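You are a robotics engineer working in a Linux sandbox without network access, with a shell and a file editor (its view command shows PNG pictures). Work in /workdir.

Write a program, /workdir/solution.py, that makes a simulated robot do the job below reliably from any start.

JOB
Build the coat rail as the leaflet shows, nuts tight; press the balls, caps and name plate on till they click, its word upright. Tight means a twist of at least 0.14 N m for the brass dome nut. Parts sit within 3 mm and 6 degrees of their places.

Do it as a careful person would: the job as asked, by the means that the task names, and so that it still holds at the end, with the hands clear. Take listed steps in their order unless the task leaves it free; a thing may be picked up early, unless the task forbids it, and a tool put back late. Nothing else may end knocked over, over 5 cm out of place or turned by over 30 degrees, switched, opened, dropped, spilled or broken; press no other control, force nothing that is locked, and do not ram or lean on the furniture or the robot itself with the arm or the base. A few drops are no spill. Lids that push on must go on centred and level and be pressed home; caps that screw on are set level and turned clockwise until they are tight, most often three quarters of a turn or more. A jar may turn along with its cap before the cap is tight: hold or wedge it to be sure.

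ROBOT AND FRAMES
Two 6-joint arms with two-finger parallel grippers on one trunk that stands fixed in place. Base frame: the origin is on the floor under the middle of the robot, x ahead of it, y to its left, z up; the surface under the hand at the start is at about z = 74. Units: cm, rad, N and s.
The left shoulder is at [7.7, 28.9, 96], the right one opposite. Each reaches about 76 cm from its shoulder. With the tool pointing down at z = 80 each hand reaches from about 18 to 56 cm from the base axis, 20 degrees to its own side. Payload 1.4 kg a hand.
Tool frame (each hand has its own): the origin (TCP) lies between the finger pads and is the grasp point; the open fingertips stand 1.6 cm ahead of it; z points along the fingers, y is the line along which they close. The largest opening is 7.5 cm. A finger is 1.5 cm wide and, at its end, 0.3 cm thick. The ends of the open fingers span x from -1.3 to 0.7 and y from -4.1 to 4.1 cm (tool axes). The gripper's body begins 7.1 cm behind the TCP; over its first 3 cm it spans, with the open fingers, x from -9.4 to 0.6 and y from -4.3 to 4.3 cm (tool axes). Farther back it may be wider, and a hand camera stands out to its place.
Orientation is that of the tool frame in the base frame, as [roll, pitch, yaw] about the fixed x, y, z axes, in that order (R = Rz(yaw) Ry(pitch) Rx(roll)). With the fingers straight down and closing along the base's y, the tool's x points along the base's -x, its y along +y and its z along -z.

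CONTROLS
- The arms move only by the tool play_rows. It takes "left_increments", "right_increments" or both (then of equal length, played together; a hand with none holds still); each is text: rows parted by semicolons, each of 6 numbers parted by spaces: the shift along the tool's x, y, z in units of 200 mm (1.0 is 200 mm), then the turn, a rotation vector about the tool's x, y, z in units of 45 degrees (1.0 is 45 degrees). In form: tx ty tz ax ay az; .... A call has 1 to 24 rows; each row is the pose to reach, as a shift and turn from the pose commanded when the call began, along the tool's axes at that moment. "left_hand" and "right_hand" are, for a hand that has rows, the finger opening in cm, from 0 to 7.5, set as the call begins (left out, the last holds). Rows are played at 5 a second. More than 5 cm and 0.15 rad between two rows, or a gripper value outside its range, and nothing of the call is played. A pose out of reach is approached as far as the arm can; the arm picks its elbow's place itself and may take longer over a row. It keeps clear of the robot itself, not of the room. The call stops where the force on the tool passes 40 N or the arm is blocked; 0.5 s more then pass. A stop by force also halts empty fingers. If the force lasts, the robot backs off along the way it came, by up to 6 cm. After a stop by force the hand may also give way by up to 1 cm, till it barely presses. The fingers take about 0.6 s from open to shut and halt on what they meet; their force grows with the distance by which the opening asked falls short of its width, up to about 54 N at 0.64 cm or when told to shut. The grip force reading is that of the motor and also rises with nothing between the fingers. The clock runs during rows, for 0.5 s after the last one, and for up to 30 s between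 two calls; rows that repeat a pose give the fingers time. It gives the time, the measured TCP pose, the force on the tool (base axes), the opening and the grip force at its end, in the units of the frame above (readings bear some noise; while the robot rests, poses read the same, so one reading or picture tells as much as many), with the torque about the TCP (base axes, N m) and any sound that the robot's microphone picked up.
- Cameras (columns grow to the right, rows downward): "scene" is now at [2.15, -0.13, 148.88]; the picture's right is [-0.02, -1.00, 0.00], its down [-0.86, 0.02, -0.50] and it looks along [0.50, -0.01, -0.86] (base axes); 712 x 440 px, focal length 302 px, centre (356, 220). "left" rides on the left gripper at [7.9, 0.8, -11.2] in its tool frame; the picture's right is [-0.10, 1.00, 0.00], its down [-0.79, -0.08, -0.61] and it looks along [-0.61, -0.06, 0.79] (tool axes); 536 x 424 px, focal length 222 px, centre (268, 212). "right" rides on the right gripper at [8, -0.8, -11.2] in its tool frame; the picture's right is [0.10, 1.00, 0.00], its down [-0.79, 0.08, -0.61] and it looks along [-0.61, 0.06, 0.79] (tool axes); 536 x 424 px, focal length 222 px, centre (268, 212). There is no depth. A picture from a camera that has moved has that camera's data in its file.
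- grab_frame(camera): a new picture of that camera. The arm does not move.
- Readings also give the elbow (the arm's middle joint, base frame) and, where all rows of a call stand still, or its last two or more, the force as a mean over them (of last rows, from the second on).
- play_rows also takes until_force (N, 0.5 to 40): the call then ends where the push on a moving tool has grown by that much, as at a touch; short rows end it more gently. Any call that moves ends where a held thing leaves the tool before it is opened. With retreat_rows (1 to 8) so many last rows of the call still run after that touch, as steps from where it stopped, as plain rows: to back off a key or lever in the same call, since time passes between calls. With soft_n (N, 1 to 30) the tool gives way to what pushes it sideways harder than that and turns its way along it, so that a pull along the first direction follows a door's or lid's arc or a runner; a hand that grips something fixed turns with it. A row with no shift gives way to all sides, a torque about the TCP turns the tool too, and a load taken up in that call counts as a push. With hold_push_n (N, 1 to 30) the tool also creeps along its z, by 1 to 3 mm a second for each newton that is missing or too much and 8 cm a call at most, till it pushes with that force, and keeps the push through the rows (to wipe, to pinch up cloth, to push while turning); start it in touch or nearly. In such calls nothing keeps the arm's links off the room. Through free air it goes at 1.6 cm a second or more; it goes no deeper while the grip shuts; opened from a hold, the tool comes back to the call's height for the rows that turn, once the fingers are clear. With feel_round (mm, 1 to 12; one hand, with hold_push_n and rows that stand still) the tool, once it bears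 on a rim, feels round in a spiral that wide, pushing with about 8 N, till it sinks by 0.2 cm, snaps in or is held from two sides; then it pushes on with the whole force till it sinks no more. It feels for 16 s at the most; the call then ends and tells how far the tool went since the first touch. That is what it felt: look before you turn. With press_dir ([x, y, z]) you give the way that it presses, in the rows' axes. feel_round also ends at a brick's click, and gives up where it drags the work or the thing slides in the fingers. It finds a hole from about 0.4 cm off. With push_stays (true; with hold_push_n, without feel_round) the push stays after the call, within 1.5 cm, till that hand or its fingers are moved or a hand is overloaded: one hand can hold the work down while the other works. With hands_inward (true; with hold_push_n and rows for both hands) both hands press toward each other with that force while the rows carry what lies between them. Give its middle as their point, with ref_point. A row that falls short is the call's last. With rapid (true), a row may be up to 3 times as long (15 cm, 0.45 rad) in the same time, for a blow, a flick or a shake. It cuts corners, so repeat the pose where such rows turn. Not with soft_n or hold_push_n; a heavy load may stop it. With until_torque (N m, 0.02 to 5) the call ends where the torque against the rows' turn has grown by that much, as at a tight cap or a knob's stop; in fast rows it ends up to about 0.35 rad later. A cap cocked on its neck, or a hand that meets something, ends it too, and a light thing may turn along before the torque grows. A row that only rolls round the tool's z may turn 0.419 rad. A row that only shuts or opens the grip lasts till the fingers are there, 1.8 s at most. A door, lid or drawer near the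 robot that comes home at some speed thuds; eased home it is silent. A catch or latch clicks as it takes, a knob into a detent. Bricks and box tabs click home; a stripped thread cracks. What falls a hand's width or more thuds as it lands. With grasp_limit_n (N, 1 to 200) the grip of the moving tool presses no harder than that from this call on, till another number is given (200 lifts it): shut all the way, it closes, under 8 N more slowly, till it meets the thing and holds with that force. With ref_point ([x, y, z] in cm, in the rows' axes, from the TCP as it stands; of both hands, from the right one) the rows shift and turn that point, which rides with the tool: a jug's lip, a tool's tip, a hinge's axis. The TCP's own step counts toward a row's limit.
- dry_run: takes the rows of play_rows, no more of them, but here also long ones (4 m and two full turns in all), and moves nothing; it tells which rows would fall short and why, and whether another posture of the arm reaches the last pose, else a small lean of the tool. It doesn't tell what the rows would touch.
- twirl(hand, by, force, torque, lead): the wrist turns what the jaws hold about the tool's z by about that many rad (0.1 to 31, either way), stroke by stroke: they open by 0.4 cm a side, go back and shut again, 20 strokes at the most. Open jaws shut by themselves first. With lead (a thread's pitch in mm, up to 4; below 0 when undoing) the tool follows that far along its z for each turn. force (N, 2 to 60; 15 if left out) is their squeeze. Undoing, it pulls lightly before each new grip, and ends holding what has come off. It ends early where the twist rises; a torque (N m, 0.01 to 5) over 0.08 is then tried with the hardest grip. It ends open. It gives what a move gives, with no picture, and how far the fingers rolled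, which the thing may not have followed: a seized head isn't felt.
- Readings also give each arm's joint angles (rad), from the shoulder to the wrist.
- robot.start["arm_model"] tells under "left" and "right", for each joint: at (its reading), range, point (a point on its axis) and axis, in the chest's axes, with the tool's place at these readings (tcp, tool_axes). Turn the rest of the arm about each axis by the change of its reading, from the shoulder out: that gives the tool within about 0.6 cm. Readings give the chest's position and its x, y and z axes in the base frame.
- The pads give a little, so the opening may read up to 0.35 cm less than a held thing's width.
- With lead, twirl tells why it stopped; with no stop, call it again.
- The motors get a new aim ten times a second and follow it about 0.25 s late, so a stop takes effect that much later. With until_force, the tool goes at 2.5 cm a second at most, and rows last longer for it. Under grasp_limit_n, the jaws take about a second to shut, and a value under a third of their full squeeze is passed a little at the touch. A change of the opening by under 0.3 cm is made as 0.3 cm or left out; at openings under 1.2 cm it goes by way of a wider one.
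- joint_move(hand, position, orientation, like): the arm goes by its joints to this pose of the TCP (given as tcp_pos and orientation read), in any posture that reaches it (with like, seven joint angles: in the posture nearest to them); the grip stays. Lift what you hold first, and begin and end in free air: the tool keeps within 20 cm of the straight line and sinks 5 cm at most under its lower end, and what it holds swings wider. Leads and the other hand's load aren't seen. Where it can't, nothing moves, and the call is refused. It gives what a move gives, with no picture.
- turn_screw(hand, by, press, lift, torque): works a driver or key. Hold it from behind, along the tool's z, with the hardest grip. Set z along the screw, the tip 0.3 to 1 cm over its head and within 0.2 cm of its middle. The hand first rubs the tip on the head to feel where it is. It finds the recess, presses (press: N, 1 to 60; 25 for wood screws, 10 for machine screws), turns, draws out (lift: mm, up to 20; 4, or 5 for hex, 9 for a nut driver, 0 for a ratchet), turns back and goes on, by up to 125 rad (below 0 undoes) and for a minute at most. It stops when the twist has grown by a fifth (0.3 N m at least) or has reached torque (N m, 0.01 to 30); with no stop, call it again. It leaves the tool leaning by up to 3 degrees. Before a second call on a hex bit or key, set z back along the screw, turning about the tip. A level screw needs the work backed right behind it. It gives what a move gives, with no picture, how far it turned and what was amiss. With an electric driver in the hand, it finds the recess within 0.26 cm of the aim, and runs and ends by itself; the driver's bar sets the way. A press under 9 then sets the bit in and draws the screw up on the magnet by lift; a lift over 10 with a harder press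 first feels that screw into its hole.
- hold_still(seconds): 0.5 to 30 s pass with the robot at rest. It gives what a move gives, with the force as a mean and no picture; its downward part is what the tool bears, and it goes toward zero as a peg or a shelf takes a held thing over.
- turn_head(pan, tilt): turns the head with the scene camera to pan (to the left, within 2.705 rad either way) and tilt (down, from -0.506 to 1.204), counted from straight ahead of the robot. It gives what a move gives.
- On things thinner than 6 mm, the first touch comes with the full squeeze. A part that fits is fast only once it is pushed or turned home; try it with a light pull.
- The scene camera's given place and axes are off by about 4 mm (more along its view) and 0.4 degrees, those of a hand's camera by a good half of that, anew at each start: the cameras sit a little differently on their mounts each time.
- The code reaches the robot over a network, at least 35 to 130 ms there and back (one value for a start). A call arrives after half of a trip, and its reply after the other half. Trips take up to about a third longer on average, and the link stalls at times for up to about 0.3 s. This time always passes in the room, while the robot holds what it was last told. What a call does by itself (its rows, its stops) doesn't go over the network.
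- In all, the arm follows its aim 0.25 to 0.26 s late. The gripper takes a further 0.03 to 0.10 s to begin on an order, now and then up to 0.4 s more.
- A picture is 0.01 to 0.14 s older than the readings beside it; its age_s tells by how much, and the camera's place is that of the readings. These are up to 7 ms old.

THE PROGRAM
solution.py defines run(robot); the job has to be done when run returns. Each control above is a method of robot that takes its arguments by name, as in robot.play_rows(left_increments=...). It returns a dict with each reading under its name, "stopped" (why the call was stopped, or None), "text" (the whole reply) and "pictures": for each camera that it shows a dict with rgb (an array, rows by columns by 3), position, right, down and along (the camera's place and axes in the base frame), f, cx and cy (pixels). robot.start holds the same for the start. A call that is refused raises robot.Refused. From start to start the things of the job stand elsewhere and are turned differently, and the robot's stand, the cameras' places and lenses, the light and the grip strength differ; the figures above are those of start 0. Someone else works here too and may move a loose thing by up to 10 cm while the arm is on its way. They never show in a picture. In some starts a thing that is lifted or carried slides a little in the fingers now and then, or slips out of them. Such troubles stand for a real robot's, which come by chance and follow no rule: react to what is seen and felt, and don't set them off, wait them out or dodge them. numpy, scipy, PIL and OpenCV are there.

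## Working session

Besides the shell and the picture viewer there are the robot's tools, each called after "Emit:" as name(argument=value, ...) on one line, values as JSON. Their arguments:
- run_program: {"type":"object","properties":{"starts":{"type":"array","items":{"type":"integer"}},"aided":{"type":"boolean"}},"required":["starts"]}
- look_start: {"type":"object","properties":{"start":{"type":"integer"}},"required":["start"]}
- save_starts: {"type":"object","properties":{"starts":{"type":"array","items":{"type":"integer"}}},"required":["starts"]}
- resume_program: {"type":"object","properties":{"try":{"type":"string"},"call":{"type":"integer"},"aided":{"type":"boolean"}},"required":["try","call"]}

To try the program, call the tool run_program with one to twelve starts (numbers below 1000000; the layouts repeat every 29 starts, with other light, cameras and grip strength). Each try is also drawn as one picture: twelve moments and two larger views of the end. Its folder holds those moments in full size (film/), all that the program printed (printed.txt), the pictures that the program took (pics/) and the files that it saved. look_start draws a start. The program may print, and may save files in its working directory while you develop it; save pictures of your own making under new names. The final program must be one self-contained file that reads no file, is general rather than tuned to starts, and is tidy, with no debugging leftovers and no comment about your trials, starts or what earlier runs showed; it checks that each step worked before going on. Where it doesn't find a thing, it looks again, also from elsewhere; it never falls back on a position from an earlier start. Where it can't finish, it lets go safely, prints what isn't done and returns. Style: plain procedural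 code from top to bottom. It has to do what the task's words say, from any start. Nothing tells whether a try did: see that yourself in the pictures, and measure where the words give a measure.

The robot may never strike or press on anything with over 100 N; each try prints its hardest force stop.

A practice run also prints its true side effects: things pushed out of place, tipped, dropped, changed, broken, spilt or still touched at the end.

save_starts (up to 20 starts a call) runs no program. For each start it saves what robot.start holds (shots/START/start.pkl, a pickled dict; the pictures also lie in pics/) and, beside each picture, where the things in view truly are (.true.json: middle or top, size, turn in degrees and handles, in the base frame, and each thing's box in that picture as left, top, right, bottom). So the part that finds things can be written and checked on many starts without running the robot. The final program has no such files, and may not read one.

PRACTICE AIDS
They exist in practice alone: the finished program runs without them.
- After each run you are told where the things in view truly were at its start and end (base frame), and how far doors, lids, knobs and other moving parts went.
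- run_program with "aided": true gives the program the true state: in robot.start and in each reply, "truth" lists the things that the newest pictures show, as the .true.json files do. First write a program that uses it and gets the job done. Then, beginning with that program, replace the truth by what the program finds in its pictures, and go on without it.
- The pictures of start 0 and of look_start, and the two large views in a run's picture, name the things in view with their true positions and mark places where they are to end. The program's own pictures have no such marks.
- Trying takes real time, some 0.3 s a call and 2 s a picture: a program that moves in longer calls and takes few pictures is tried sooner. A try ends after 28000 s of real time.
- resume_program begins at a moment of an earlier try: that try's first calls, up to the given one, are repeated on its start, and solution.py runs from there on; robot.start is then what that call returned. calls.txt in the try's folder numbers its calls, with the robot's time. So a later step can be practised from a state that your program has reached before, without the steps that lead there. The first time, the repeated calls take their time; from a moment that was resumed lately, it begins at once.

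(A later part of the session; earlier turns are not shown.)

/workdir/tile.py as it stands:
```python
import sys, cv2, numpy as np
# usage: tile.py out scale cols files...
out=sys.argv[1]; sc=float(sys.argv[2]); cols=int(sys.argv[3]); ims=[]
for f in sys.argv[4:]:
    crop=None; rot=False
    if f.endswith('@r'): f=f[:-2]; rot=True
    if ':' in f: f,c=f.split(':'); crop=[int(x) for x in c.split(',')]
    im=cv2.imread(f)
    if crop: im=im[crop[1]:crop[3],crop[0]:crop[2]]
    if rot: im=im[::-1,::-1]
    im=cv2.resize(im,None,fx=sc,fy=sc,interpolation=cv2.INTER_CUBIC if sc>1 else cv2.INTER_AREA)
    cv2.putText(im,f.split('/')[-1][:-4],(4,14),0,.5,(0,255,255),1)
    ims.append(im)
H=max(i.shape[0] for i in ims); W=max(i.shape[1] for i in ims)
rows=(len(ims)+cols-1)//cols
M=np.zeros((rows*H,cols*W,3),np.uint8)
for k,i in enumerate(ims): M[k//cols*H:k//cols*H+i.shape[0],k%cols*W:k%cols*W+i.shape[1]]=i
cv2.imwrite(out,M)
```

```bash
cd /workdir; cat dev/m91_handle.py dev/m93_run.py
```

```text
# ------------------------------------------------- taking and putting down

def nearest_hand(point):
    return min(SIDE, key=lambda hand: np.linalg.norm(point - arm_base(hand)))


def measure_neighbours(views, part):
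    """Measures the small parts near one, and notes those that the head has missed."""
    view = max(views, key=lambda one: unit(one.pose[:3, 3] - middle_of(part))[2])
    taken = 1 - paint(view, [lathe([(6, -1), (6, 1)])], pose(middle_of(part)))
    if material(part) not in ("red", "green", "blue"):
        taken |= paint(view, SHAPES[part.kind], part.pose, 2)
    known = [one for one in without(W.parts, part) if np.linalg.norm(middle_of(one) - middle_of(part)) < 8]
    for one in known:
        if one.kind in ROUND:
            t, quality = locate(views, one)
            one.pose = t if np.median(quality) > 0.2 else one.pose
        taken |= paint(view, SHAPES[one.kind], one.pose, 2) * (material(one) not in ("red", "green", "blue"))
    for kind in ("nut", "ball"):
        for one in find_all(view, kind, None, taken)[:2]:
            one.pose, quality = locate(views, one)
            note("   neighbour", kind, middle_of(one), one.score, quality)
            if np.sort(quality)[1] > 0.3 and all(np.linalg.norm(middle_of(one) - middle_of(old)) > 1.3 for old in W.parts):
                W.parts.append(one)


def examine(part, hand):
    """Measures a part and its near neighbours with a hand's camera.  It counts as a mirage unless that works."""
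    D.tag = "examine"
    W.mirages.append(part)
    views = look_round(hand, middle_of(part), 3)
    t, quality = locate(views, part)
    note("examine", hand, material(part), middle_of(part), "->", apply(t, MIDDLE[part.kind]), "tilt %.0f yaw %.0f" % (np.degrees(np.arccos(min(t[2, 2], 1))), np.degrees(yaw_of(t))), quality); truth(t, part.kind)
    if np.median(quality) < {"name": 0.5, "plate": 0.15, "hook": 0.15}.get(part.kind, 0.23):
        raise Trouble("a %s is not where it was seen" % part.kind)
    part.pose, part.hand = t, hand
    W.mirages.pop()
    measure_neighbours(views, part)


def confirm(view, kind, colour, seat, spot):
    """Examines what a picture shows of a kind about a spot, till one proves to be such a part.  Returns that."""
    for _ in range(4):
        found = [part for part in find_parts(view) if (part.kind, part.colour) == (kind, colour)
                 and (spot is None or (part.score > 0.45 and np.linalg.norm(middle_of(part) - spot) < 20))]
        if not found:
            break
        part = min(found, key=lambda one: 80 * ramp(one.score, 0.6, 0.4)
                   + np.linalg.norm(middle_of(one) - seat) * (1 + 3 * W.whim * W.rng.random()))
        W.parts = [one for one in W.parts if one.kind != kind or np.linalg.norm(middle_of(one) - middle_of(part)) > 1]
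        W.parts.append(part)
        near = np.linalg.norm((middle_of(part) - arm_base(nearest_hand(seat)))[:2]) < 58
        try:
            examine(part, nearest_hand(seat if near else middle_of(part)))
            return part
        except Trouble as trouble:
            note("MIRAGE", trouble)
            W.parts = without(W.parts, part)
    return None


def find_loose(head_view, kind, colour, seat):
    """Finds and measures a loose part: from the head, or else from above the table, first where one was lost."""
    part = confirm(head_view, kind, colour, seat, None)
    spots = level_grid(W.table @ pose([-13, -4, 0]), 20, 63, 18).reshape(-1, 3)
    for spot in sorted(spots, key=lambda one: np.linalg.norm(one - W.lost)):
        if part is None:
            D.tag = "sweep"
            try:
                view = look_round(nearest_hand(spot), spot + 2 * UP, 1, True)[0]
            except Trouble:
                continue
            part = confirm(view, kind, colour, seat, spot)
    if part is None:
        W.mirages = []
        raise Trouble("no loose %s is to be seen" % kind)
    return part


def as_seen(view, models, t):
    """A known pose as one more picture shows it: the first joint's backlash shifts it sideways."""
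    across = rot(2, view.q[0])
    t, quality = fit([view], models, t, [0.04, 0.15, 0.04, 1e-4, 1e-4, 0.003], (5, 3, 2.5), across, 0)
    return t, quality[0]


def holds():
    """Whether the part that was taken is still between the fingers."""
    return W.held is not None and gap(W.held.hand) > W.held.gap - 0.3


def look_at_held():
    """Takes a picture and measures how the held part sits in the fingers."""
    part = W.held
    view = prepare(grab(part.hand))
    across = rot(2, yaw_of(view.tool @ pose(axes=rot(2, np.pi / 2))) + np.pi / 2)
    spread = [0.06, 0.04, 0.2, 0.01, 0.015 if part.kind in ROUND else 0.04, 1e-4 if part.kind in ROUND else 0.015]
    t, quality = fit([view], outline(part), view.tool @ part.taken, spread, (7, 4, 2.5), across, 0)
    note("   held", across.T @ (t - view.tool @ part.taken)[:3, 3], across.T @ turn_of(t[:3, :3] @ (view.tool @ part.taken)[:3, :3].T), quality, gap(part.hand))
    if not holds() or (quality[0] < 0.12 and part.kind not in ROUND):
        raise Trouble("the %s has slipped" % part.kind)
    part.in_hand = inverse(view.tool) @ t
    view.free &= 1 - paint(view, SHAPES[part.kind], t, 3)
    return view


def lift(hand, by, opening=None):
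    """Moves a hand straight up, as far as it reaches."""
    path = line(aimed(hand), shifted(aimed(hand), by * UP), 0.9)
    path = path[np.cumprod(joint_room(motors_for(hand, path)) > 0) > 0]
    return len(path) > 0 and play(hand, path, opening, free=False)


def let_go(hand):
    """Opens the fingers and lifts them off the held part, which stays where it is."""
    part, W.held = W.held, None
    part.pose = tool(hand) @ part.in_hand
    opening = opening_for(tool(hand), part.grip.width[0], obstacles())
    W.parts.append(part)
    play(hand, [tool(hand)], free=False)
    play(hand, [aimed(hand)], opening, free=False)
    lift(hand, 3)


def grasp(part, way):
    """Closes the fingers on a part."""
    hand, grip, width = way.hand, way.grip.pose[0], way.grip.width[0]
    travel(hand, shifted(way.pose @ grip, 2.3 * UP), way.opening)
    D.tag = "over"
    t, quality = as_seen(prepare(grab(hand)), outline(part), way.pose)
    note("   over", (t - way.pose)[:3, 3], quality)
    if quality < 0.1:
        raise Trouble("a %s has moved" % part.kind)
    target = t @ grip
    before = force(hand)
    if not play(hand, line(aimed(hand), shifted(target, 0.3 * UP), 0.7)) or force(hand)[2] > max(before[2], 0) + 9:
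        raise Trouble("the fingers met something")
    play(hand, [target])
    settle(hand, target, 0.1, PAD, 3)
    note("   down", apply(tool(hand), PAD) - apply(target, PAD), force(hand) - before)
    play(hand, [aimed(hand)] * 2, 0, free=False)
    note("   shut", gap(hand), width)
    if not -0.6 < gap(hand) - width < 0.3:
        play(hand, [aimed(hand)], max(way.opening, gap(hand) + 0.5), free=False)
        raise Trouble("the fingers missed a %s" % part.kind)
    # The fingers draw the part to the middle between them.
    held = inverse(t) @ tool(hand)
    part.taken = part.in_hand = inverse(held @ pose([0, (inverse(held) @ grip)[1, 3], 0]))
    part.hand, part.gap, part.grip = hand, gap(hand), way.grip
    W.held, W.parts = part, without(W.parts, part)


def take_up():
    """Lifts the held part and looks how it hangs."""
    lift(W.held.hand, 3)
    D.tag = "lifted"
    look_at_held()
    W.held.grip.pose = inverse(W.held.in_hand)


def height_over(place):
    return (tool(W.held.hand) @ W.held.in_hand)[2, 3] - place[2, 3]


def lower(place, least, push):
    """Lowers the held part step by step till it meets this force, or is sent to that height over a place.

    Returns its height there, freed of what the arm gives under the force."""
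    hand = W.held.hand
    start, free = aimed(hand), [force(hand)[2]]
    for down in np.arange(0.2, height_over(place) - least + 0.1, 0.2):
        if force(hand)[2] > np.clip(np.median(free), 0, 1) + push:
            break
        free.append(force(hand)[2])
        play(hand, [shifted(start, -down * UP)], free=False)
        note("   lower", down, (tool(hand) @ W.held.in_hand - place)[:3, 3], force(hand))
    return height_over(place) + 0.025 * max(force(hand)[2] - 5, 0)


def put_down(places, onward):
    """Puts the held part on the table in the best of these poses."""
    part, hand = W.held, W.held.hand
    tools, cost, drop = put_effort(hand, places, part.grip, obstacles())
    best = np.argmin(cost[:, 0] + onward)
    if not np.isfinite(cost[best, 0] + onward[best]):
        raise Trouble("there is no room to put a %s down" % part.kind)
    target = tools[best, 0]
    note("   put", places[best, :3, 3], "tilt %.0f" % np.degrees(np.arccos(min(places[best, 2, 2], 1))), cost[best, 0], onward[best], drop[best, 0])
    travel(hand, shifted(target, 2 * UP))
    before = force(hand)
    play(hand, line(aimed(hand), shifted(target, 0.4 * UP), 0.7))
    lower(target @ part.in_hand, -0.4, 4)
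    note("   landed", (tool(hand) - target)[:3, 3], force(hand) - before)
    if not holds():
        raise Trouble("the %s has slipped" % part.kind)
    let_go(hand)
    part.pose = places[best]


def approach(part, seat):
    """A plan for taking a part, made after the hand that is to take it has measured it."""
    way = plan(part, seat, SIDE)
    if way is not None and way.hand != part.hand:
        examine(part, way.hand)
        way = plan(part, seat, [way.hand])
    if way is None:
        raise Trouble("a %s cannot be gripped" % part.kind)
    note("plan", way.hand, "direct" if way.places is None else "staged", way.cost, way.opening, desc(way.pose @ way.grip.pose[0]), way.grip.width)
    return way


def make_ready(part, seat):
    """Frees a part, and puts it down and takes it anew till it can go straight to its seat.  Returns that last plan."""
    for _ in range(9):
        blockers = in_the_way(part)
        moved = blockers[W.rng.integers(len(blockers))] if blockers else part
        if blockers:
            note("ASIDE", material(moved), middle_of(moved))
            examine(moved, part.hand)
        way = approach(moved, None if blockers else seat)
        if way.places is None:
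            return way
        grasp(moved, way)
        take_up()
        put_down(way.places, way.onward)
        way = plan(part, seat, SIDE)
        examine(part, way.hand if way else part.hand)
    raise Trouble("a %s cannot be turned upright" % part.kind)


# ------------------------------------------------------------------ the job

FITTING = {"plate": work_down, "hook": work_down, "nut": screw_on, "ball": press_on, "cap": press_on, "name": press_on}
# The leaflet's steps, in their order.
STEPS = [(kind, index) for kind in FITTING for index in range({"cap": 2, "name": 1}.get(kind, 4))]


def recover():
    """Frees the hand after a mishap; what it still holds goes on the table."""
    hand = W.working
    if hand is None:
        return
    W.lost = tool(hand)[:3, 3]
    lift(hand, 3)
    if not holds():
        W.held = None
        return
    part = W.held
    spots, crowding = free_spots(part.kind, obstacles())
    rests = rot(2, np.radians(np.arange(0, 360, 15)))[:, None] @ np.array(RESTS[part.kind])
    places = resting(part.kind, rests, spots[:, None, None])
    try:
        put_down(places.reshape(-1, 4, 4), (crowding[:, None, None] - places[..., 2, 2]).ravel())
    except Trouble as trouble:
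        note("TROUBLE in recover", trouble)
        if holds():
            lower(pose(TABLE * UP), -2, 4)
            let_go(hand)
        W.held = None


def fit_part(kind, index, part):
    """Fits a part to its seat: the one that already lies there, or else a loose one."""
    seat, view = W.rail @ on_rail(kind, index), look_from_head()
    W.parts = find_parts(view)
    if part is None:
        part = find_loose(view, kind, PLATES[index] if kind == "plate" else None, seat[:3, 3])
    else:
        W.parts = [one for one in W.parts if np.linalg.norm(middle_of(one) - middle_of(part)) > 2] + [part]
        if not is_on(part, seat):
            examine(part, part.hand)
    lies_on = is_on(part, seat)
    way = approach(part, seat) if lies_on else make_ready(part, seat)
    marks = find_seat(way.hand, kind, index)
    grasp(part, way)
    W.fast = lies_on and FITTING[kind](shifted(way.pose, (seat - way.pose)[2, 3] * UP))
    for _ in range(3):
        if not W.fast:
            take_up()
            seat = hover(index, *marks)
            checkpoint("hover %s %d" % (kind, index))
            W.fast = FITTING[kind](seat)
    if not W.fast:
        raise Trouble("a %s does not go on" % kind)
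    let_go(part.hand)


def do_step(kind, index):
    """Tries a step, each time in a somewhat different way, till its part is fast and seen in its place."""
    W.fast, W.snapped, W.mirages, W.lost = False, False, [], W.rail[:3, 3]
    for attempt in range(TRIES):
        W.whim = min(0.4 * attempt, 2)
        try:
            part = on_seat(kind, index) if attempt else None
            if part is None or not is_home(part):
                fit_part(kind, index, part)
                part = on_seat(kind, index)
            if part is None or not is_home(part):
                raise Trouble("the %s does not sit in its place" % kind)
            part.pose = W.rail @ part.on_rail
            W.fitted.append(part)
            return
        except (Trouble, W.robot.Refused) as trouble:
            note("TROUBLE", trouble)
            last = trouble
            recover()
    raise Trouble(last)


TRIES = 8
```

```bash
cd /workdir; cat dev/m92_seat.py dev/d_head.py
```

```text
# ---------------------------------------------------------------- the seats

# Where on its station each kind of part sits (x, z), how far it goes down over its stud,
# pin or clip, and the height below which it is surely over them.
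SEATS = {"plate": (0.5, 0, 1.5, 0.45), "hook": (STUD_X, 0.4, 1.1, 0.27), "nut": (STUD_X, 0.83, 0.67, 0.67),
         "ball": (0, 0, 0.75, 0.4), "cap": (SCREW_X, 0, 0.5, 0.17), "name": (SCREW_X, 0, 0.4, 0.16)}


def fitted(kind, index):
    return next((part for part in W.fitted if (part.kind, part.index) == (kind, index)), None)


def on_rail(kind, index):
    """A seat's pose in the rail's frame."""
    if kind == "ball":
        return fitted("hook", index).on_rail @ pose(HOOK_TIP)
    return pose([SEATS[kind][0], {"cap": SCREWS, "name": [0]}.get(kind, STATIONS)[index], SEATS[kind][1]])


def landmarks(y, span):
    """The bare steel and the plates, nuts and caps near a place along the rail."""
    steel = []
    for piece in STEEL:
        at, level = piece.mean(0), 0
        for part in W.fitted:
            if part.kind != "ball" and abs(part.on_rail[1, 3] - at[1]) < 1:
                level = max(level, {"plate": 0.4, "hook": 0.83}.get(part.kind, 9))
        if abs(at[1] - y) < span and piece[:, 2].max() > level + 0.2:
            steel.append(np.c_[piece[:, :2], np.maximum(piece[:, 2], level), piece[:, 2] > level])
    parts = [(material(part), [apply(on_rail(part.kind, part.index), SHAPES[part.kind][0])]) for part in W.fitted
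             if part.kind in ("plate", "nut", "cap") and abs(part.on_rail[1, 3] - y) < span]
    return parts + ([("steel", steel)] if steel else [])


def look_at_rail(hand, local):
    """Pictures of a place on the rail, freed of the first joint's backlash, and the rail's pose in them."""
    for _ in range(3):
        views = look_round(hand, apply(W.rail @ local, 0.7 * UP), 3)
        t, quality = fit(views, landmarks(local[1, 3], 13), W.rail, [0.25, 0.25, 0.15, 0.002, 0.002, 0.003], (7, 4, 3, 2.5))
        note("   rail", (inverse(W.rail) @ t)[:3, 3], yaw_of(t) - yaw_of(W.rail), quality, np.array([v.swivel for v in views]) * 1e3)
        if np.median(quality) > 0.1:
            for view in views:
                view.pose = pose(arm_base(hand), rot(2, view.swivel)) @ shifted(view.pose, -arm_base(hand))
            return views, t
    raise Trouble("the rail cannot be made out")


def find_seat(hand, kind, index):
    """Measures a seat.  Returns what marks it, the pose of that, and the seat's pose on it."""
    local = on_rail(kind, index)
    D.tag = "side"
    views, frame = look_at_rail(hand, local)
    if kind != "ball":
        return landmarks(local[1, 3], 13), frame, local
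    neck = [("hook", SHAPES["hook"][1:])]
    frame = fit(views, neck, frame @ fitted("hook", index).on_rail, [0.1, 0.1, 0.1, 0.01, 0.01, 0.03], (4, 2.5), slack=5e-4)[0]
    end = [("hook", [np.c_[piece, piece[:, 2] > low]]) for piece, low in ((SHAPES["hook"][-1], 5.5), (HOOK_PIN, 6.1))]
    tip, quality = fit(views, end, frame, [0.06, 0.06, 0.06, 1e-4, 1e-4, 1e-4], (3, 2.5), slack=5e-4)
    note("   tip", apply(inverse(W.rail), apply(frame, HOOK_TIP)), (tip - frame)[:3, 3], quality)
    return neck, frame, inverse(frame) @ pose(apply(tip, HOOK_TIP))


def hover(index, models, frame, local):
    """Brings the held part down to just over its seat by sight.  Returns the seat as the hand sees it."""
    part, hand, kind = W.held, W.held.hand, W.held.kind
    cost = seat_effort(hand, kind, shifted(W.rail @ on_rail(kind, index), 0.2 * UP), part.grip, obstacles())[0]
    if not np.isfinite(cost.min()):
        raise Trouble("the %s is not held fit for its seat" % kind)
    local = local @ TURNS[kind][cost.argmin()]
    ends = {"plate": [(-1.2, 0), (1.2, 0)], "hook": [(-2.4, 0), (0, 0)], "name": [(0, -1.2), (0, 1.2)]}
    points = np.pad(ends.get(kind, [(0, 0)]), ((0, 0), (0, 1)))
    seat, least = frame @ local, SEATS[kind][2] + 0.35
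    travel(hand, shifted(seat, (least + 1.5) * UP) @ inverse(part.in_hand))
    D.tag = "hover"
    for tries, rise in enumerate([1, 0.6, 0.3, 0] + [0.8, 0.5, 0.25, 0] * 2):
        play(hand, [shifted(seat, (least + rise) * UP) @ inverse(part.in_hand)])
        seen, quality = as_seen(look_at_held(), models, frame)
        seat = seen @ local
        miss = apply(tool(hand) @ part.in_hand, points) - apply(seat, points)
        note("   hover", miss.ravel(), (seen - frame)[:3, 3], quality, desc(tool(hand)))
        if rise == 0 and np.linalg.norm(miss[:, :2], axis=1).max() < 0.08 + 0.01 * tries:
            break
    return seat


def status(what, seat):
    hand = W.held.hand
    note("   " + what, (tool(hand) @ W.held.in_hand - seat)[:3, 3], "F", force(hand), "T", np.array(W.reply[hand + "_torque"]), "gap", gap(hand))
    D.rows.append((what, D.calls, hand, W.held.kind, W.aim[hand], read_pose(hand), force(hand), W.reply[hand + "_torque"]))


def about(t, centre, angles):
    """A pose turned clockwise about an upright axis."""
    return pose(centre, rot(2, -np.asarray(angles))) @ shifted(t, -centre)


def work_down(seat):
    """Lowers the held part; where it bears too early, taps round with it till it sinks on.

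    Returns whether it got down over its stud, pin or clip."""
    hand, kind = W.held.hand, W.held.kind
    start, inward = aimed(hand), np.arctan2(*(arm_base(hand) - seat[:3, 3])[1::-1])
    heights, bias = [], np.zeros(3)
    for tap in range(16):
        if tap:
            wanted = rot(2, inward + 2.4 * (tap - 1)) @ [0.11 * np.sqrt(tap), 0, 0]
            twist = 0 if kind in ROUND else 0.035 * np.sin(1.7 * (tap - 1))
            touch = shifted(about(start, seat[:3, 3], twist), wanted + bias + (aimed(hand) - start)[2, 3] * UP)
            play(hand, [shifted(aimed(hand), 0.9 * UP), *shifted(touch, np.outer([0.9, 0.45], UP))], free=False)
            bias += 0.5 * (wanted - (tool(hand) @ W.held.in_hand - seat)[:3, 3]) * [1, 1, 0]
        heights.append(lower(seat, -0.6, 4))
        status("tap %d %.2f" % (tap, heights[-1]), seat)
        if not holds():
            raise Trouble("the %s has slipped" % kind)
        if W.snapped or heights[-1] < SEATS[kind][3] or (kind in ("cap", "name") and heights[-1] < np.median(heights) - 0.2):
            return True
    return False


def press_on(seat):
    """Presses a ball, a cap or the name plate home, ever harder.  Returns whether it snapped in."""
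    hand = W.held.hand
    if not work_down(seat):
        return False
    # The wrist gives way across this line, and is led that way to keep the push upright.
    start, stiff = aimed(hand), unit(tool(hand)[:3, :3] @ (HAND + WRIST * UP))
    for _ in range(22):
        if W.snapped or force(hand)[2] > 32 or np.linalg.norm(force(hand)) > 37 or height_over(seat) < -1.2:
            break
        aside = force(hand) * [1, 1, 0]
        if not play(hand, [shifted(aimed(hand), (aside - (aside @ stiff) * stiff) / 30 - 0.25 * UP)], free=False):
            break
        status("push", seat)
    if W.snapped:
        return True
    play(hand, line(aimed(hand), start, 0.7), free=False)
    let_go(hand)
    raise Trouble("a %s does not snap in" % W.parts[-1].kind)


def is_fast():
    """Whether the held part resists a light pull."""
    hand = W.held.hand
    start = tool(hand)
    play(hand, [start], free=False)
    play(hand, line(start, shifted(start, 0.9 * UP), 0.3), free=False)
    note("   pull", (tool(hand) - start)[:3, 3], force(hand))
    fast = (tool(hand)[2, 3] - start[2, 3]) + force(hand)[2] / 15 < 0.35
    if fast:
        play(hand, [start], free=False)
    return fast


def turned_from(start, hand):
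    """How far a hand is turned clockwise from a pose."""
    return (1 - turn_of(tool(hand)[:3, :3] @ start[:3, :3].T)[2]) % (2 * np.pi) - 1


def screw_on(seat):
    """Starts a nut on its stud and turns it down, stroke by stroke.  Returns whether it got tight."""
    part, hand = W.held, W.held.hand
    steps, cost = free_strokes(effort(hand, shifted(seat, 0.2 * UP) @ TURNS["nut"] @ inverse(part.in_hand), part.grip.width, obstacles()))
    first = cost.argmin()
    span, begun = np.radians(10 * steps[first]), wrap(-np.radians(10 * first))
    lower(seat, -0.1, 5)
    centre = (tool(hand) @ part.in_hand)[:3, 3]
    start, turned, stops = about(tool(hand), centre, -begun), max(span - begun, 0), 0
    play(hand, about(aimed(hand), centre, np.linspace(0, turned, int(turned / 0.13) + 2)), free=False, until_torque=0.3)
    status("started %.2f %.2f" % (span, begun), seat)
    if not is_fast():
        return False
    angles = np.linspace(0, span, int(span / 0.26) + 2)
    for _ in range(150):
        stroke = about(shifted(start, -min(turned / 63, 0.55) * UP), centre, angles)
        back = stroke[angles < turned_from(start, hand) - 0.05][::-1]
        play(hand, np.r_[[aimed(hand)], back, stroke[:1]], 3.1, free=False, rapid=True)
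        if stops:
            play(hand, stroke[:1], 0, free=False)
            free = play(hand, about(stroke[0], centre, np.arange(0.06, min(span, 0.9), 0.06)), free=False, until_torque=0.2)
        else:
            free = play(hand, np.r_[stroke[[0, 0]], stroke], 0, free=False, rapid=True, until_torque=0.14)
        status("stroke %.1f %.2f %s" % (turned, turned_from(start, hand), free), seat)
        gained = turned_from(start, hand)
        turned += gained
        if not holds():
            raise Trouble("a nut has come off")
        stops = 0 if free else stops + 1
        if stops >= (3 if turned > 30 else 8) and gained < 0.2:
            return True
    let_go(hand)
    raise Trouble("a nut does not get tight")


def on_seat(kind, index):
    """The part that is seen to lie on a seat, or None."""
    local = on_rail(kind, index)
    part = SimpleNamespace(kind=kind, colour=PLATES[index] if kind == "plate" else None, index=index,
                           hand=nearest_hand(apply(W.rail, local[:3, 3])))
    D.tag = "check"
    for _ in range(3 if W.fast or W.snapped else 1):
        views, frame = look_at_rail(part.hand, local)
        spread = [0.3, 0.3, 0.3, 0.03, 0.03, 1e-4 if kind in ROUND else 0.05]
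        part.pose, quality = fit(views, outline(part), frame @ local @ pose(0.2 * UP), spread, (9, 6, 4, 2.5), slack=5e-4)
        part.off = inverse(frame @ local) @ part.pose
        note("check", kind, index, part.off[:3, 3], turn_of(part.off[:3, :3]), quality); truth(part.pose, kind)
        if np.median(quality) > 0.2:
            part.on_rail = local @ part.off
            return part
    W.fast = W.snapped = False
    return None


def is_home(part):
    """Whether a part that lies on its seat is fast and in its place."""
    in_place = np.abs(part.off[:3, 3]).max() < 0.3 and np.linalg.norm(turn_of(part.off[:3, :3])) < 0.15
    return W.snapped if part.kind in ("ball", "cap", "name") else in_place and (W.fast or part.kind != "nut")


import pickle, time, os, sys, traceback
np.set_printoptions(precision=3, suppress=True, linewidth=200)
D = SimpleNamespace(calls=0, log=None, views=[], rows=[], t0=time.time())


def note(*a):
    if D.log is None:
        D.log = open("log.txt", "a") if "/runs/" in os.getcwd() else sys.stdout
    clock = W.reply["clock"] if hasattr(W, "reply") else 0
    print("[%d %.0f]" % (D.calls, clock), *[("%.3f" % x if isinstance(x, float) else x) for x in a], file=D.log, flush=True)


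class _Proxy:
    def __init__(self, robot):
        self._r, self.start, self.Refused = robot, robot.start, robot.Refused

    def __getattr__(self, name):
        f = getattr(self._r, name)

        def call(**k):
            r = f(**k)
            D.calls += 1
            ex = [l for l in r["text"].split("\n") if not l.startswith(("clock", "left_", "right_", "chest", "head pan", "left joints allow", "right joints allow", "taken", "hardest press", "stops so far"))]
            if ex and name != "grab_frame":
                note("   >>", name, {a: b for a, b in k.items() if "increments" not in a}, ex)
            if r.get("truth"):
                D.truth = r["truth"]
            return r
        return call


_grab = grab


def grab(camera):
    v = _grab(camera)
    v.n = len(D.views)
    v.tag = getattr(D, "tag", "")
    v.truth = getattr(D, "truth", None)
    D.views.append({k: x for k, x in vars(v).items() if k != "rgb"})
    v.errors = D.views[-1]["errors"] = dict(W.errors)
    return v


def desc(t):
    return 'yaw %.0f pitch %.0f' % (np.degrees(np.arctan2(-t[0, 1], t[1, 1])), np.degrees(np.arctan2(-t[2, 0], -t[2, 2])))


def truth(t, kind):
    c = apply(t, MIDDLE[kind])
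    T = [a for a in getattr(D, "truth", None) or [] if dict(plate="back", name="name").get(kind, kind) in a["name"]]
    if T:
        a = min(T, key=lambda a: np.linalg.norm(a["centre"] - c))
        note("      truth", a["centre"], "err", (c - a["centre"]).round(2), "yaw", a["yaw"], "tilt", a["tilt"])


def checkpoint(name):
    os.makedirs("ck", exist_ok=True)
    state = {k: x for k, x in vars(W).items() if k not in ("robot", "reply")}
    state["reply"] = {k: x for k, x in W.reply.items() if k != "pictures"}
    pickle.dump(state, open("ck/%d.pkl" % D.calls, "wb"))
    if name.startswith("done"):
        pickle.dump(D.views, open("views.pkl", "wb"))
    note("CHECKPOINT", name, "call", D.calls, "cpu %.0f real %.0f" % (time.process_time(), time.time() - D.t0))


def restore(robot, run, call):
    near = max(c for c in (int(f[:-4]) for f in os.listdir("/workdir/runs/%s/ck" % run)) if c <= call)
    W.rng, W.whim, W.mirages, W.snapped = np.random.default_rng(0), 0.0, [], False
    vars(W).update(pickle.load(open("/workdir/runs/%s/ck/%d.pkl" % (run, near), "rb")))
    W.robot = robot
    if "left_tcp_pos" in robot.start:
        was, W.reply = W.reply, robot.start
        for hand in SIDE:
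            if near != call or np.abs(np.subtract(was[hand + "_tcp_pos"], W.reply[hand + "_tcp_pos"])).max() > 0.4:
                W.aim[hand] = read_pose(hand)
    D.calls = call


def harness(robot, main):
    try:
        main(_Proxy(robot))
    except Exception:
        note(traceback.format_exc())
        print("CRASH", traceback.format_exc()[-300:])
    finally:
        pickle.dump(D.views, open("views.pkl", "wb"))
        pickle.dump(D.rows, open("rows.pkl", "wb"))
        note("END cpu %.0f real %.0f" % (time.process_time(), time.time() - D.t0))


def load_views(run, which=None):
    import glob
    meta = pickle.load(open("/workdir/runs/%s/views.pkl" % run, "rb"))
    files = [f for f in sorted(glob.glob("/workdir/runs/%s/pics/*.png" % run), key=lambda f: int(os.path.basename(f).split("_")[0])) if not os.path.basename(f).startswith("000")]
    files = files[len(files) - len(meta):]
    out = []
    for i, (m, f) in enumerate(zip(meta, files)):
        if which is None or i in which:
            v = SimpleNamespace(**m)
            v.rgb, v.file = cv2.imread(f)[:, :, ::-1].copy(), f
            out.append(v)
    return out


def load_state(run, call=None):
    W.rng, W.whim, W.mirages, W.snapped = np.random.default_rng(0), 0.0, [], False
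    calls = sorted(int(f[:-4]) for f in os.listdir("/workdir/runs/%s/ck" % run))
    vars(W).update(pickle.load(open("/workdir/runs/%s/ck/%d.pkl" % (run, calls[0] if call is None else calls[call] if call < 0 else call), "rb")))
```

```bash
cd /workdir; cat dev/m6_scene.py dev/m8_examine.py
```

```text
# ---------------------------------------------------- the table's fixtures

def box_kernel(half, yaw, step, rim=1.0):
    """Weights that give the mean over a turned rectangle, less that over a rim round it."""
    n = int((np.hypot(*half) + 1.5 * rim) / step)
    out = (np.abs(np.moveaxis(np.mgrid[-n:n + 1, -n:n + 1], 0, -1) * step @ rot(2, yaw)[:2, :2]) - half).max(-1)
    inside = ramp(out, step / 2, -step / 2)
    around = ramp(out, rim + step / 2, rim - step / 2) - inside
    return (inside / inside.sum() - 0.6 * around / around.sum()).astype(np.float32)


def find_rectangle(image, grid, half, yaws):
    """The pose of the rectangle that an image on a level grid shows best."""
    best = (0.4, None)
    for yaw in np.radians(yaws):
        scores = cv2.filter2D(image.astype(np.float32), -1, box_kernel(half, yaw, grid[1, 0, 0] - grid[0, 0, 0]))
        if scores.max() > best[0]:
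            best = scores.max(), pose(grid.reshape(-1, 3)[scores.argmax()], rot(2, yaw))
    if best[1] is None:
        raise Trouble("the rail, the rack or the peg board is not to be seen")
    return best[1]


def within(points, frame, half):
    """Whether points lie over a rectangle."""
    return (np.abs(apply(inverse(frame), points)[..., :2]) < half).all(-1)


def on_table(points, margin=0.0):
    return within(points, W.table, np.subtract(TOP, margin))


def find_table(view):
    """The table top's frame, from its front and right edges."""
    table = likeness("table", view.colours)

    def border(grid):
        share = sample(table, project(view, grid)).mean(1)
        rise = share[5:] - share[:-5]
        return rise.max(), grid[rise.argmax() + 2].mean(0)

    yaws = rot(2, np.radians(np.arange(-12, 12.1, 0.5)))
    fronts = [border(level_grid(pose([26, 10, TABLE], axes), 14, 55, 0.4)) for axes in yaws]
    best = np.argmax([rise for rise, _ in fronts])
    front = pose(fronts[best][1], yaws[best])
    corner = border(level_grid(front @ pose([58, -72, 0], rot(2, np.pi / 2)), 22, 20, 0.4))[1]
    return front @ pose([TOP[0], apply(inverse(front), corner)[1] + TOP[1], 0])


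def find_leaflet(view):
    """The frame of the leaflet's lower edge."""
    paper = cv2.blur(likeness("name", view.colours) * np.minimum(view.colours[..., 1], 2), (3, 3))
    places = level_grid(shifted(W.rail @ pose([24, 0, 0]), (TABLE - RAIL_TOP) * UP), 14, 20, 1.0).reshape(-1, 3)
    share = np.linspace(0.03, 0.97, 25)[:, None, None]
    border = (SHEET * share + np.roll(SHEET, 1, 0) * (1 - share)).reshape(-1, 3) - SHEET.mean(0)
    best = (-1, None)
    for axes in rot(2, np.radians(np.arange(-35, 36, 2))):
        inner, outer = (sample(paper, project(view, places[:, None] + (border * k + SHEET.mean(0)) @ axes.T))
                        for k in (0.955, 1.045))
        scores = (inner - outer).mean(1)
        if scores.max() > best[0]:
            best = scores.max(), pose(places[scores.argmax()], axes)
    return fit([view], [("name", [SHEET])], best[1], [1, 1, 0.1, 0.003, 0.02, 0.05], slack=0)[0]


def find_fixtures(view):
    W.table = find_table(view)
    grid = level_grid(pose([50, 15, 75.2]), 38, 70, 0.4)
    colours = sample(view.colours, project(view, grid))
    wood = likeness("wood", colours) * on_table(grid, 1)
    W.rail = find_rectangle(wood, grid, JIG, np.arange(-20, 21, 1.5))
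    wood *= ~within(grid, W.rail, np.add(JIG, 0.6))
    W.board = find_rectangle(wood, grid, BOARD, np.arange(-90, 90, 3))
    plates = np.max([likeness(colour, colours) for colour in PLATES], 0)
    wood = np.maximum(wood, plates) * ~within(grid, W.board, np.add(BOARD, 0.6)) * (grid[..., 0] < W.rail[0, 3])
    W.rack = find_rectangle(wood * on_table(grid, 1), grid, RACK, np.arange(-30, 31, 1.5))
    for name, half, top, low in (("rail", JIG, RAIL_TOP, 74.6), ("board", BOARD, 74.9, 74.9), ("rack", RACK, 74.6, 74.6)):
        t = shifted(getattr(W, name), (top - 75.2) * UP)
        model = [("wood", [slab(*half, TABLE - top, low - top)])]
        setattr(W, name, fit([view], model, t, [0.5, 0.5, 1e-3, 1e-4, 1e-4, 0.03], (3, 2), slack=0)[0])
    W.leaflet = find_leaflet(view)


def bare_height(view, points):
    """The height of the table, rail or peg board about these points, if the head sees nothing else there."""
    heights = np.full(len(points), np.nan)
    for material, top, where in (("table", TABLE, on_table(points, 1)), ("wood", 74.9, within(points, W.board, (10, 7.5))),
                                 ("wood", RAIL_TOP, within(points, W.rail, (4.2, 20.3)))):
        bare = cv2.erode((likeness(material, cv2.blur(view.colours, (3, 3))) > 0.5).astype(np.uint8), np.ones((7, 7)))
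        heights[where & (sample(bare, project(view, points), cv2.INTER_NEAREST) > 0)] = top
    return heights


# ------------------------------------------------------------- loose parts

def material(part):
    return part.colour or part.kind


def middle_of(part):
    return apply(part.pose, MIDDLE[part.kind])


def without(parts, part):
    return [one for one in parts if one is not part]


def floor_under(kind, point):
    """The height of what a part at this place most likely rests on."""
    for frame, half, top in ((W.rail, (5, 21), RAIL_TOP), (W.rail, JIG, 74.6),
                             (W.board, BOARD, 75.7 if kind == "cap" else 74.9),
                             (W.rack, RACK, 75.5 if kind == "plate" else 74.6)):
        if within(point, frame, half):
            return top
    return TABLE


def resting(kind, axes, place):
    """The pose of a part that is turned so, with its middle over a place and its lowest point at that height."""
    lowest = (np.concatenate(SHAPES[kind]) @ axes[..., 2, :, None]).min((-2, -1))
    return pose(place - axes @ MIDDLE[kind] * [1, 1, 0] - lowest[..., None] * UP, axes)


def match(sights, kind, t, span, rise=0.0):
    """The score and pose, shifted by up to span and rise, whose outline best parts a material from the rest.

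    sights lists pictures, each with its map of that material."""
    middle = apply(t, MIDDLE[kind])
    scales = [view.f / max((middle - view.pose[:3, 3]) @ view.pose[:3, 2], 1) for view, _ in sights]
    step = max(0.12 if span < 1.5 and not rise else 0.25, 0.6 / max(scales))
    places = level_grid(pose(middle), span, span, step).reshape(-1, 1, 3)
    places = (places + np.arange(-rise, rise + step / 2, step)[:, None] * UP).reshape(-1, 3)
    scores = np.zeros(len(places))
    for (view, like), scale in zip(sights, scales):
        _, pixels, normals = contour(view, SHAPES[kind], t, max(0.35 * scale, 1.5))
        if len(pixels) >= 8:
            pixels = pixels + (project(view, places) - project(view, middle))[:, None]
            depth = max(0.25 * scale, 1.1) * normals
            scores += (sample(like, pixels - depth) - 0.8 * sample(like, pixels + depth)).mean(1) / len(sights)
    return scores.max(), shifted(t, places[scores.argmax()] - middle)


def search(sights, kind, pixel, span):
    """The score and pose of the resting part that best suits pictures, near a pixel of the first."""
    best, view = (0, None), sights[0][0]
    floor = floor_under(kind, at_height(view, pixel, TABLE + 1.5))
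    yaws = np.radians([0] if kind in ROUND else np.arange(0, 360 if kind == "hook" else 180, 12))
    for rest in RESTS[kind][:3 if kind == "hook" else 1]:
        if best[0] < 0.7:
            rise = apply(resting(kind, rest, np.zeros(3)), MIDDLE[kind])[2]
            place = at_height(view, pixel, floor + rise) - rise * UP
            for yaw in yaws:
                score, t = match(sights, kind, resting(kind, rot(2, yaw) @ rest, place), span)
                best = (score, t) if score > best[0] else best
    return best


def likeness_map(view, name):
    """Where a picture shows a material, leaving out the leaflet and what is off the table, far off or fitted."""
    like = likeness(name, view.colours)
    if name in ("ball", "name"):
        shade = cv2.blur(cv2.erode(view.colours[..., 1], np.ones((3, 3))), (31, 31))
        like *= ramp(view.colours[..., 1] / (shade + 1e-3), 1.05, 1.25)
    if name == "name":
        size = int(0.9 * view.f / (view.pose[2, 3] - TABLE)) | 1
        like = cv2.morphologyEx(like, cv2.MORPH_CLOSE, cv2.getStructuringElement(cv2.MORPH_ELLIPSE, (size, size)))
    ground = at_height(view, np.dstack(np.indices(like.shape)[::-1]), TABLE)
    like *= view.free * on_table(ground, 0.7) * (1 - paint(view, [SHEET], W.leaflet, 2))
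    like *= np.hypot(ground[..., 0] - 6, np.abs(ground[..., 1]) - 30) < 88
    for part in W.fitted:
        if material(part) == name or (name, material(part)) in (("nut", "yellow"), ("cap", "red"), ("ball", "name")):
            like *= 1 - paint(view, SHAPES[part.kind], part.pose, 2)
    return like.astype(np.float32)


def find_all(view, kind, colour, taken):
    """The parts of a kind that a picture shows, the surest first; taken masks what other parts explain."""
    like = likeness_map(view, colour or kind) * (1 - taken)
    scale = view.f / (view.pose[2, 3] - TABLE) * 0.8
    seeds, parts = cv2.GaussianBlur(like, (0, 0), scale * (0.5 if kind in ROUND else 1.1)), []
    for _ in range(14):
        pixel = np.array(np.unravel_index(seeds.argmax(), seeds.shape)[::-1])
        if seeds.max() < (0.2 if kind == "hook" else 0.35):
            break
        score, t = search([(view, like)], kind, pixel, 1.0 if kind in ROUND else 3.0)
        cv2.circle(seeds, pixel, int(scale * (1.3 if kind in ROUND else 2.5)), 0, -1)
        if score > 0.35:
            if not any(one.kind == kind and np.linalg.norm((one.pose - t)[:2, 3]) < 1.5 for one in W.mirages):
                parts.append(SimpleNamespace(kind=kind, colour=colour, pose=t, score=score))
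            free = 1 - paint(view, SHAPES[kind], t)
            like, seeds = like * free, seeds * cv2.erode(free, np.ones((3, 3)))
    return sorted(parts, key=lambda part: -part.score)


COUNTS = {"plate": 1, "name": 1, "hook": 4, "ball": 4, "nut": 4, "cap": 2}


def find_parts(view):
    """The loose parts that a picture shows."""
    parts, taken = [], np.zeros(view.free.shape, np.uint8)
    for kind, count in COUNTS.items():
        for colour in PLATES if kind == "plate" else [None]:
            missing = count - sum(material(part) == (colour or kind) for part in W.fitted)
            found = find_all(view, kind, colour, taken)[:missing] if missing else []
            parts += found
            for part in found:
                if material(part) in ("yellow", "name"):
                    taken |= paint(view, SHAPES[kind], part.pose, 1)
    return parts


# ------------------------------------------------- measuring a part closely

# The name plate's lettering, a sign to the millimetre.
WORD = np.pad([[".+#".index(sign) for sign in row] for row in """
.++++....++#++...+++#+..++#++++..+##+.
+#####..+#####+..+####+.+#####++#####+
##++##+.###+##+..+####+.+####+.+##+###
##..+#+.##+.+##..+####+...##+..+#+.+##
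##..+#+.##+.+##..+#+##+...##+..+##+...
##..+++.##+.+##..##++##...##+..+###+..
##......##+.+##..##++##...##+...+###+.
##......##+.+##..##.+##...##+....+###.
##..+...##+.+##..##..##...##+.....+###
##..##+.##+.+##..##..##...##+..+++.+##
##..##+.##+.+##.+######+..##+..+##..##
##..##+.##+.+##.+######+..##+..+##..##
###+##+.+##+##+.+##..##+..##+..+##+###
+#####..+#####+.+##..##+..##+...#####+
.++++.....+#+...+++..+++..+++....+##+.
""".split()], ((1, 1), (2, 2))).ravel()
WORD_SPOTS = -level_grid(pose([0, 0, -1.0]), 0.8, 2.05, 0.1).reshape(-1, 3)


def word_misses(view, t):
    """How a picture differs from the lettering for poses of the name plate; 2 in squares is no likeness."""
    pixels = project(view, apply(t, WORD_SPOTS))
    free = sample(view.free, pixels, cv2.INTER_NEAREST)[0]
    seen, wanted = (unit(free * (x - (free * x).sum(-1, keepdims=True) / max(free.sum(), 1)))
                    for x in (sample(view.colours[..., 1].copy(), pixels), -WORD))
    return seen - wanted


def fit_word(view, t, span):
    """Moves the name plate in its own plane till its lettering lies on that in a picture."""
    x, steps = np.zeros(3), np.diag([0.04, 0.04, 0.02])

    def moved(x):
        return t @ pose(x * [1, 1, 0], rot(2, x[..., 2]))

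    for yaw in (0, -0.07, 0.07):
        tries = np.r_[[x], level_grid(pose([0, 0, yaw]), span, span, 0.12).reshape(-1, 3)]
        x = tries[(word_misses(view, moved(tries)) ** 2).sum(1).argmin()]
    for _ in range(5):
        misses = word_misses(view, moved(x + np.r_[0 * steps[:1], steps, -steps]))
        slopes = (misses[1:4] - misses[4:]) / (2 * steps.sum(1, keepdims=True))
        x = x - np.linalg.solve(slopes @ slopes.T + np.eye(3), slopes @ misses[0])
    return moved(x), 1 - (misses[0] ** 2).sum() / 2


def find_word(views, t):
    """The name plate's pose near this one, by its lettering, and how well that shows in each picture."""
    ways = [[fit_word(view, t @ pose(axes=rot(2, yaw)), 0.6) for view in views] for yaw in (0, np.pi)]
    poses, quality = map(np.array, zip(*max(ways, key=lambda fits: sum(q for _, q in fits))))
    weights = ramp(quality, 0.5, 0.8) + 1e-6
    centres = apply(poses, UP)
    sights = unit(centres - [view.pose[:3, 3] for view in views])
    across = weights[:, None, None] * (1.002 * np.eye(3) - sights[:, None] * sights[..., None])
    centre = np.linalg.solve(across.sum(0), (across @ centres[..., None]).sum(0))[:, 0]
    axes = Rotation.from_matrix(poses[:, :3, :3]).mean(weights).as_matrix()
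    return pose(centre - axes[:, 2], axes), quality


def outline(part):
    return [("china" if part.kind in ("ball", "name") else material(part), SHAPES[part.kind])]


def tilted(kind, middle, axis):
    """The poses of a round part with this middle and axis; its y axis lies level."""
    x, y, z = np.moveaxis(axis, -1, 0)
    axes = rot(2, np.arctan2(y, x)) @ rot(1, np.arctan2(np.hypot(x, y), z))
    return pose(middle - axes @ MIDDLE[kind], axes)


# Points round a circle, each with a 1 appended, and evenly spread directions from straight up on.
CIRCLE = lathe([(1, 1)], n=48)
DIRECTIONS = rot(2, 2.39996 * np.arange(1200)) @ rot(1, np.arccos(np.linspace(1, -1, 1200))) @ UP


def robust_circles(radii, trust, tolerances):
    """The shifts and sizes of the circles that best suit rows of radii, and what is left of those."""
    left = radii - np.median(radii, -1, keepdims=True)
    for tolerance in tolerances:
        weights = trust / (1 + (left / tolerance) ** 2) + 1e-4
        circles = np.linalg.solve(CIRCLE.T * weights[..., None, :] @ CIRCLE, ((weights * radii) @ CIRCLE)[..., None])[..., 0]
        left = radii - circles @ CIRCLE.T
    return circles, left


def rim(view, name, middle):
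    """A round part's outline: its middle, the picture's axes there, and all round its radius and how sure that is."""
    along = unit(middle - view.pose[:3, 3])
    right = unit(np.cross(view.pose[:3, 1], along))
    across, shift = np.array([right, np.cross(along, right)]), np.zeros(2)
    for reach in (0.5, 0.35, 0.3):
        middle = middle + shift @ across
        pixels, beyond = (project(view, middle + radius * CIRCLE[:, :2] @ across) for radius in (1.05, 1.15))
        scale = 10 * np.linalg.norm(beyond - pixels, axis=1)
        offsets, scores = edge_scores(view, name, pixels, unit(beyond - pixels), np.ceil(2 * reach * scale.mean()) / 2)
        trust = scores.max(1) * sample(view.free, pixels, cv2.INTER_NEAREST)
        peak = np.maximum(scores - 0.6 * scores.max(1, keepdims=True), 0) + 1e-9
        peak *= np.abs(offsets - offsets[scores.argmax(1), None]) < 1.6
        radii = 1.05 + peak @ offsets / peak.sum(1) / scale
        shift = robust_circles(radii, trust, (0.3, 0.15, 0.15))[0][:2]
    return middle, across, radii, trust


def axis_misfit(view, part, middle):
    """For each direction of a round part's axis: how ill its outline suits a picture, and how plainly its hole shows."""
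    kind = part.kind
    middle, across, radii, trust = rim(view, outline(part)[0][0], middle)
    sight = middle - view.pose[:3, 3]
    cosines = (DIRECTIONS @ unit(CIRCLE[:, :2] @ across - sight / (sight @ sight)).T)[..., None]
    radius, height = np.transpose(ROUND[kind])
    widths = (cosines * (height - MIDDLE[kind][2]) + np.sqrt(np.abs(1 - cosines ** 2)) * radius).max(-1)
    model = np.min([np.roll(widths, k, -1) / CIRCLE[k, 0] for k in range(-6, 7)], 0)
    circles, left = robust_circles(radii - model, trust, (0.15, 0.06, 0.04))
    misfit = np.log1p((left / 0.025) ** 2) @ trust + np.minimum((circles[:, 2] / 0.04) ** 2, 20)
    poses = tilted(kind, middle + circles[:, :2] @ across, DIRECTIONS)
    hole, *ring = UNDERSIDES[kind]
    inner, outer = (np.sort(sample(view.colours[..., 1].copy(), project(view, apply(poses, lathe(np.c_[pair, [0, 0]], n=8)))))
                    for pair in ((0.35 * hole, 0.7 * hole), ring))
    facing = ramp(DIRECTIONS @ unit(sight), 0.2, 0.45) * sample(view.free, project(view, poses[:, :3, 3]), cv2.INTER_NEAREST)
    return misfit, facing * (np.clip(1 - inner[:, :8].mean(1) / (outer[:, 1] + 0.01), 0, 0.35) - 0.1)


def locate_round(views, part, t):
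    """A round part's pose near this one, with the way that it points."""
    kind = part.kind
    middle = apply(fit(views, outline(part), t, [0.3, 0.3, 0.3, 1e-4, 1e-4, 1e-4])[0], MIDDLE[kind])
    misfit, hole = np.sum([axis_misfit(view, part, middle) for view in views], 0)
    misfit[[0, -1]] *= 0.85
    axis = DIRECTIONS[np.argmin(misfit - 100 * hole)]
    D.info = misfit - 100 * hole
    t = tilted(kind, middle, UP if axis[2] > np.cos(0.15) else axis)
    return fit(views, outline(part), t, [0.4, 0.4, 0.4, 1e-4, 1e-4, 1e-4], (7, 4, 2.5))


def locate(views, part):
    """A part's pose in pictures from a hand, and how well it fits each."""
    kind, middle = part.kind, apply(part.pose, MIDDLE[part.kind])
    name = outline(part)[0][0]
    sights = [(view, likeness_map(view, name)) for view in views]
    if kind in ROUND:
        return locate_round(views, part, match(sights, kind, tilted(kind, middle, UP), 1.25, 1.75)[1])
    tries = [match(sights, kind, pose(middle, rot(2, yaw)) @ shifted(part.pose, -middle), 1.25, 0.75) for yaw in (0, -0.15, 0.15)]
    if max(score for score, _ in tries) < 0.6:
        tries.append(search(sights, kind, project(views[0], middle), 2.5))
    t = max(tries, key=lambda pair: pair[0])[1]
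    lean = 1e-4 if kind == "name" else 0.04
    t, quality = fit(views, outline(part), t, [0.4, 0.4, 0.4, lean, lean, 0.12], (8, 5, 3, 2.5))
    D.info = [round(score, 2) for score, _ in tries]
    return find_word(views, t) if kind == "name" else (t, quality)
```

```bash
cd /workdir; cat dev/t14.py dev/tr.sh dev/lg.sh dev/sv.py dev/ed.py; python3 tile.py v/a.png 1 2 runs/030_start20/pics/008_scene.png runs/030_start20/pics/010_scene.png runs/030_start20/pics/012_right.png runs/030_start20/pics/000_scene.png; ls v | head
```

```text
from t47 import *
for s in sys.argv[1].split(','):
    run=sorted(glob.glob('/workdir/runs/02[389]_start%s'%s))[-1].split('/')[-1]; load_state(run); W.rng=np.random.default_rng(0); W.whim=0; W.held=None
    T=things(int(s)); out=[]; t0=time.time()
    W.parts=[p for p in W.parts if p.kind not in ('nut','ball')]
    for a in T:
        for kind in ('nut','ball'):
            if kind in a['name']: W.parts.append(SimpleNamespace(kind=kind,colour=None,pose=tilted(kind,np.array(a['centre']),rot(2,np.radians(a['yaw']))@rot(1,np.radians(a['tilt']))@UP)))
    for kind,k in STEPS:
        if kind=='ball' and not fitted('hook',k): out.append('nohook'); continue
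        local=on_rail(kind,k); seat=W.rail@local
        cands=sorted([p for p in W.parts if p.kind==kind and (kind!='plate' or p.colour==PLATES[k])],key=lambda p:np.linalg.norm((p.pose-seat)[:3,3]))
        txt='' if cands else 'none'
        for p in cands[:1]:
            bl=in_the_way(p)
            for b in bl:
                txt+='[aside %s]'%b.kind; b.pose=resting(b.kind,np.eye(3),free_spots(b.kind,obstacles())[0][0])
            ok,t=simulate(p,seat); txt+=t
            W.parts=without(W.parts,p); p.pose,p.index,p.on_rail=seat,k,local; W.fitted.append(p)
        m=re.search(r'\(([\d.]+)\)$',txt) if (re:=__import__('re')) else None
        if not m or float(m[1])>3 or 'aside' in txt or len(txt)>14: out.append('%s%d:%s'%(kind,k,txt))
    print(s,'rail %.0f,%.0f'%tuple(W.rail[:2,3]),' '.join(out),'%.0fs'%(time.time()-t0),flush=True)
#!/bin/bash
# tr.sh RUNPREFIX : troubles per start
for d in /workdir/runs/$1_start*; do echo "== $(basename $d) $(grep END $d/log.txt | sed 's/END//') hovers $(grep -c 'CHECKPOINT hover' $d/log.txt) snaps $(grep -c 'heard: snap' $d/log.txt)"
grep -E "TROUBLE|GAVE UP|CHECK FAILED|ASIDE|Traceback|heard: [^s]|left the tool" $d/log.txt | sed -E 's/^\[([0-9]+) [0-9]+\]/\1/; s/ +>> play_rows.*left the tool.*/ LEFT/; s/ +>> .*(heard: [a-z ]*).*/ \1/; s/TROUBLE //; s/  +/ /g' | cut -c1-70 | tr '\n' ';'; echo; done
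#!/bin/bash
# lg.sh RUN from to : compact log excerpt (calls)
awk -v a=$2 -v b=$3 '{c=substr($1,2)+0} c>=a&&c<=b' /workdir/runs/$1/log.txt | sed -E 's/ T \[[^]]*\]//; s/([0-9]\.[0-9]{2})[0-9]/\1/g; s/  +/ /g; s/\[ /[/g; s/ \]/]/g; s/^\[([0-9]+) [0-9]+\]/\1/; s/ cpu.*//' | awk -v n=${4:-4} '/ work /{k++; if(k%n!=1&&n>1) next} !/ work /{k=0} {print}' | cut -c1-150
"""sv.py run tagfilter scale cols [crop x0,y0,x1,y1] : montage of a run's pictures"""
from dv import *
run=sys.argv[1]; sel=sys.argv[2].split(','); sc=float(sys.argv[3]); cols=int(sys.argv[4])
box=[int(a) for a in sys.argv[5].split(',')] if len(sys.argv)>5 else None
ims=[]
for v in load_views(run):
    if sel==['all'] or v.tag in sel or str(v.n) in sel:
        im=v.rgb if box is None else v.rgb[box[1]:box[3],box[0]:box[2]]
        im=cv2.resize((255*(im/255.)**.75).astype('u1'),None,fx=sc,fy=sc,interpolation=cv2.INTER_CUBIC if sc>1 else cv2.INTER_AREA)
        cv2.putText(im,'%d %s'%(v.n,v.tag),(3,14),0,.5,(255,255,0),1); ims.append(im)
save('a',ims,cols)
def sub(f,a,b,n=1):
    s=open(f).read(); assert s.count(a)>=1,(f,a); open(f,'w').write(s.replace(a,b) if n==0 else s.replace(a,b,n))
def cut(f,start,end,new):
    s=open(f).read(); i=s.index(start); j=s.index(end,i) if end else len(s); open(f,'w').write(s[:i]+new+s[j:])
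a.png
all_a.png
all_b.png
b.png
col.png
fix.png
hull.png
m0.png
m12.png
m16.png
```

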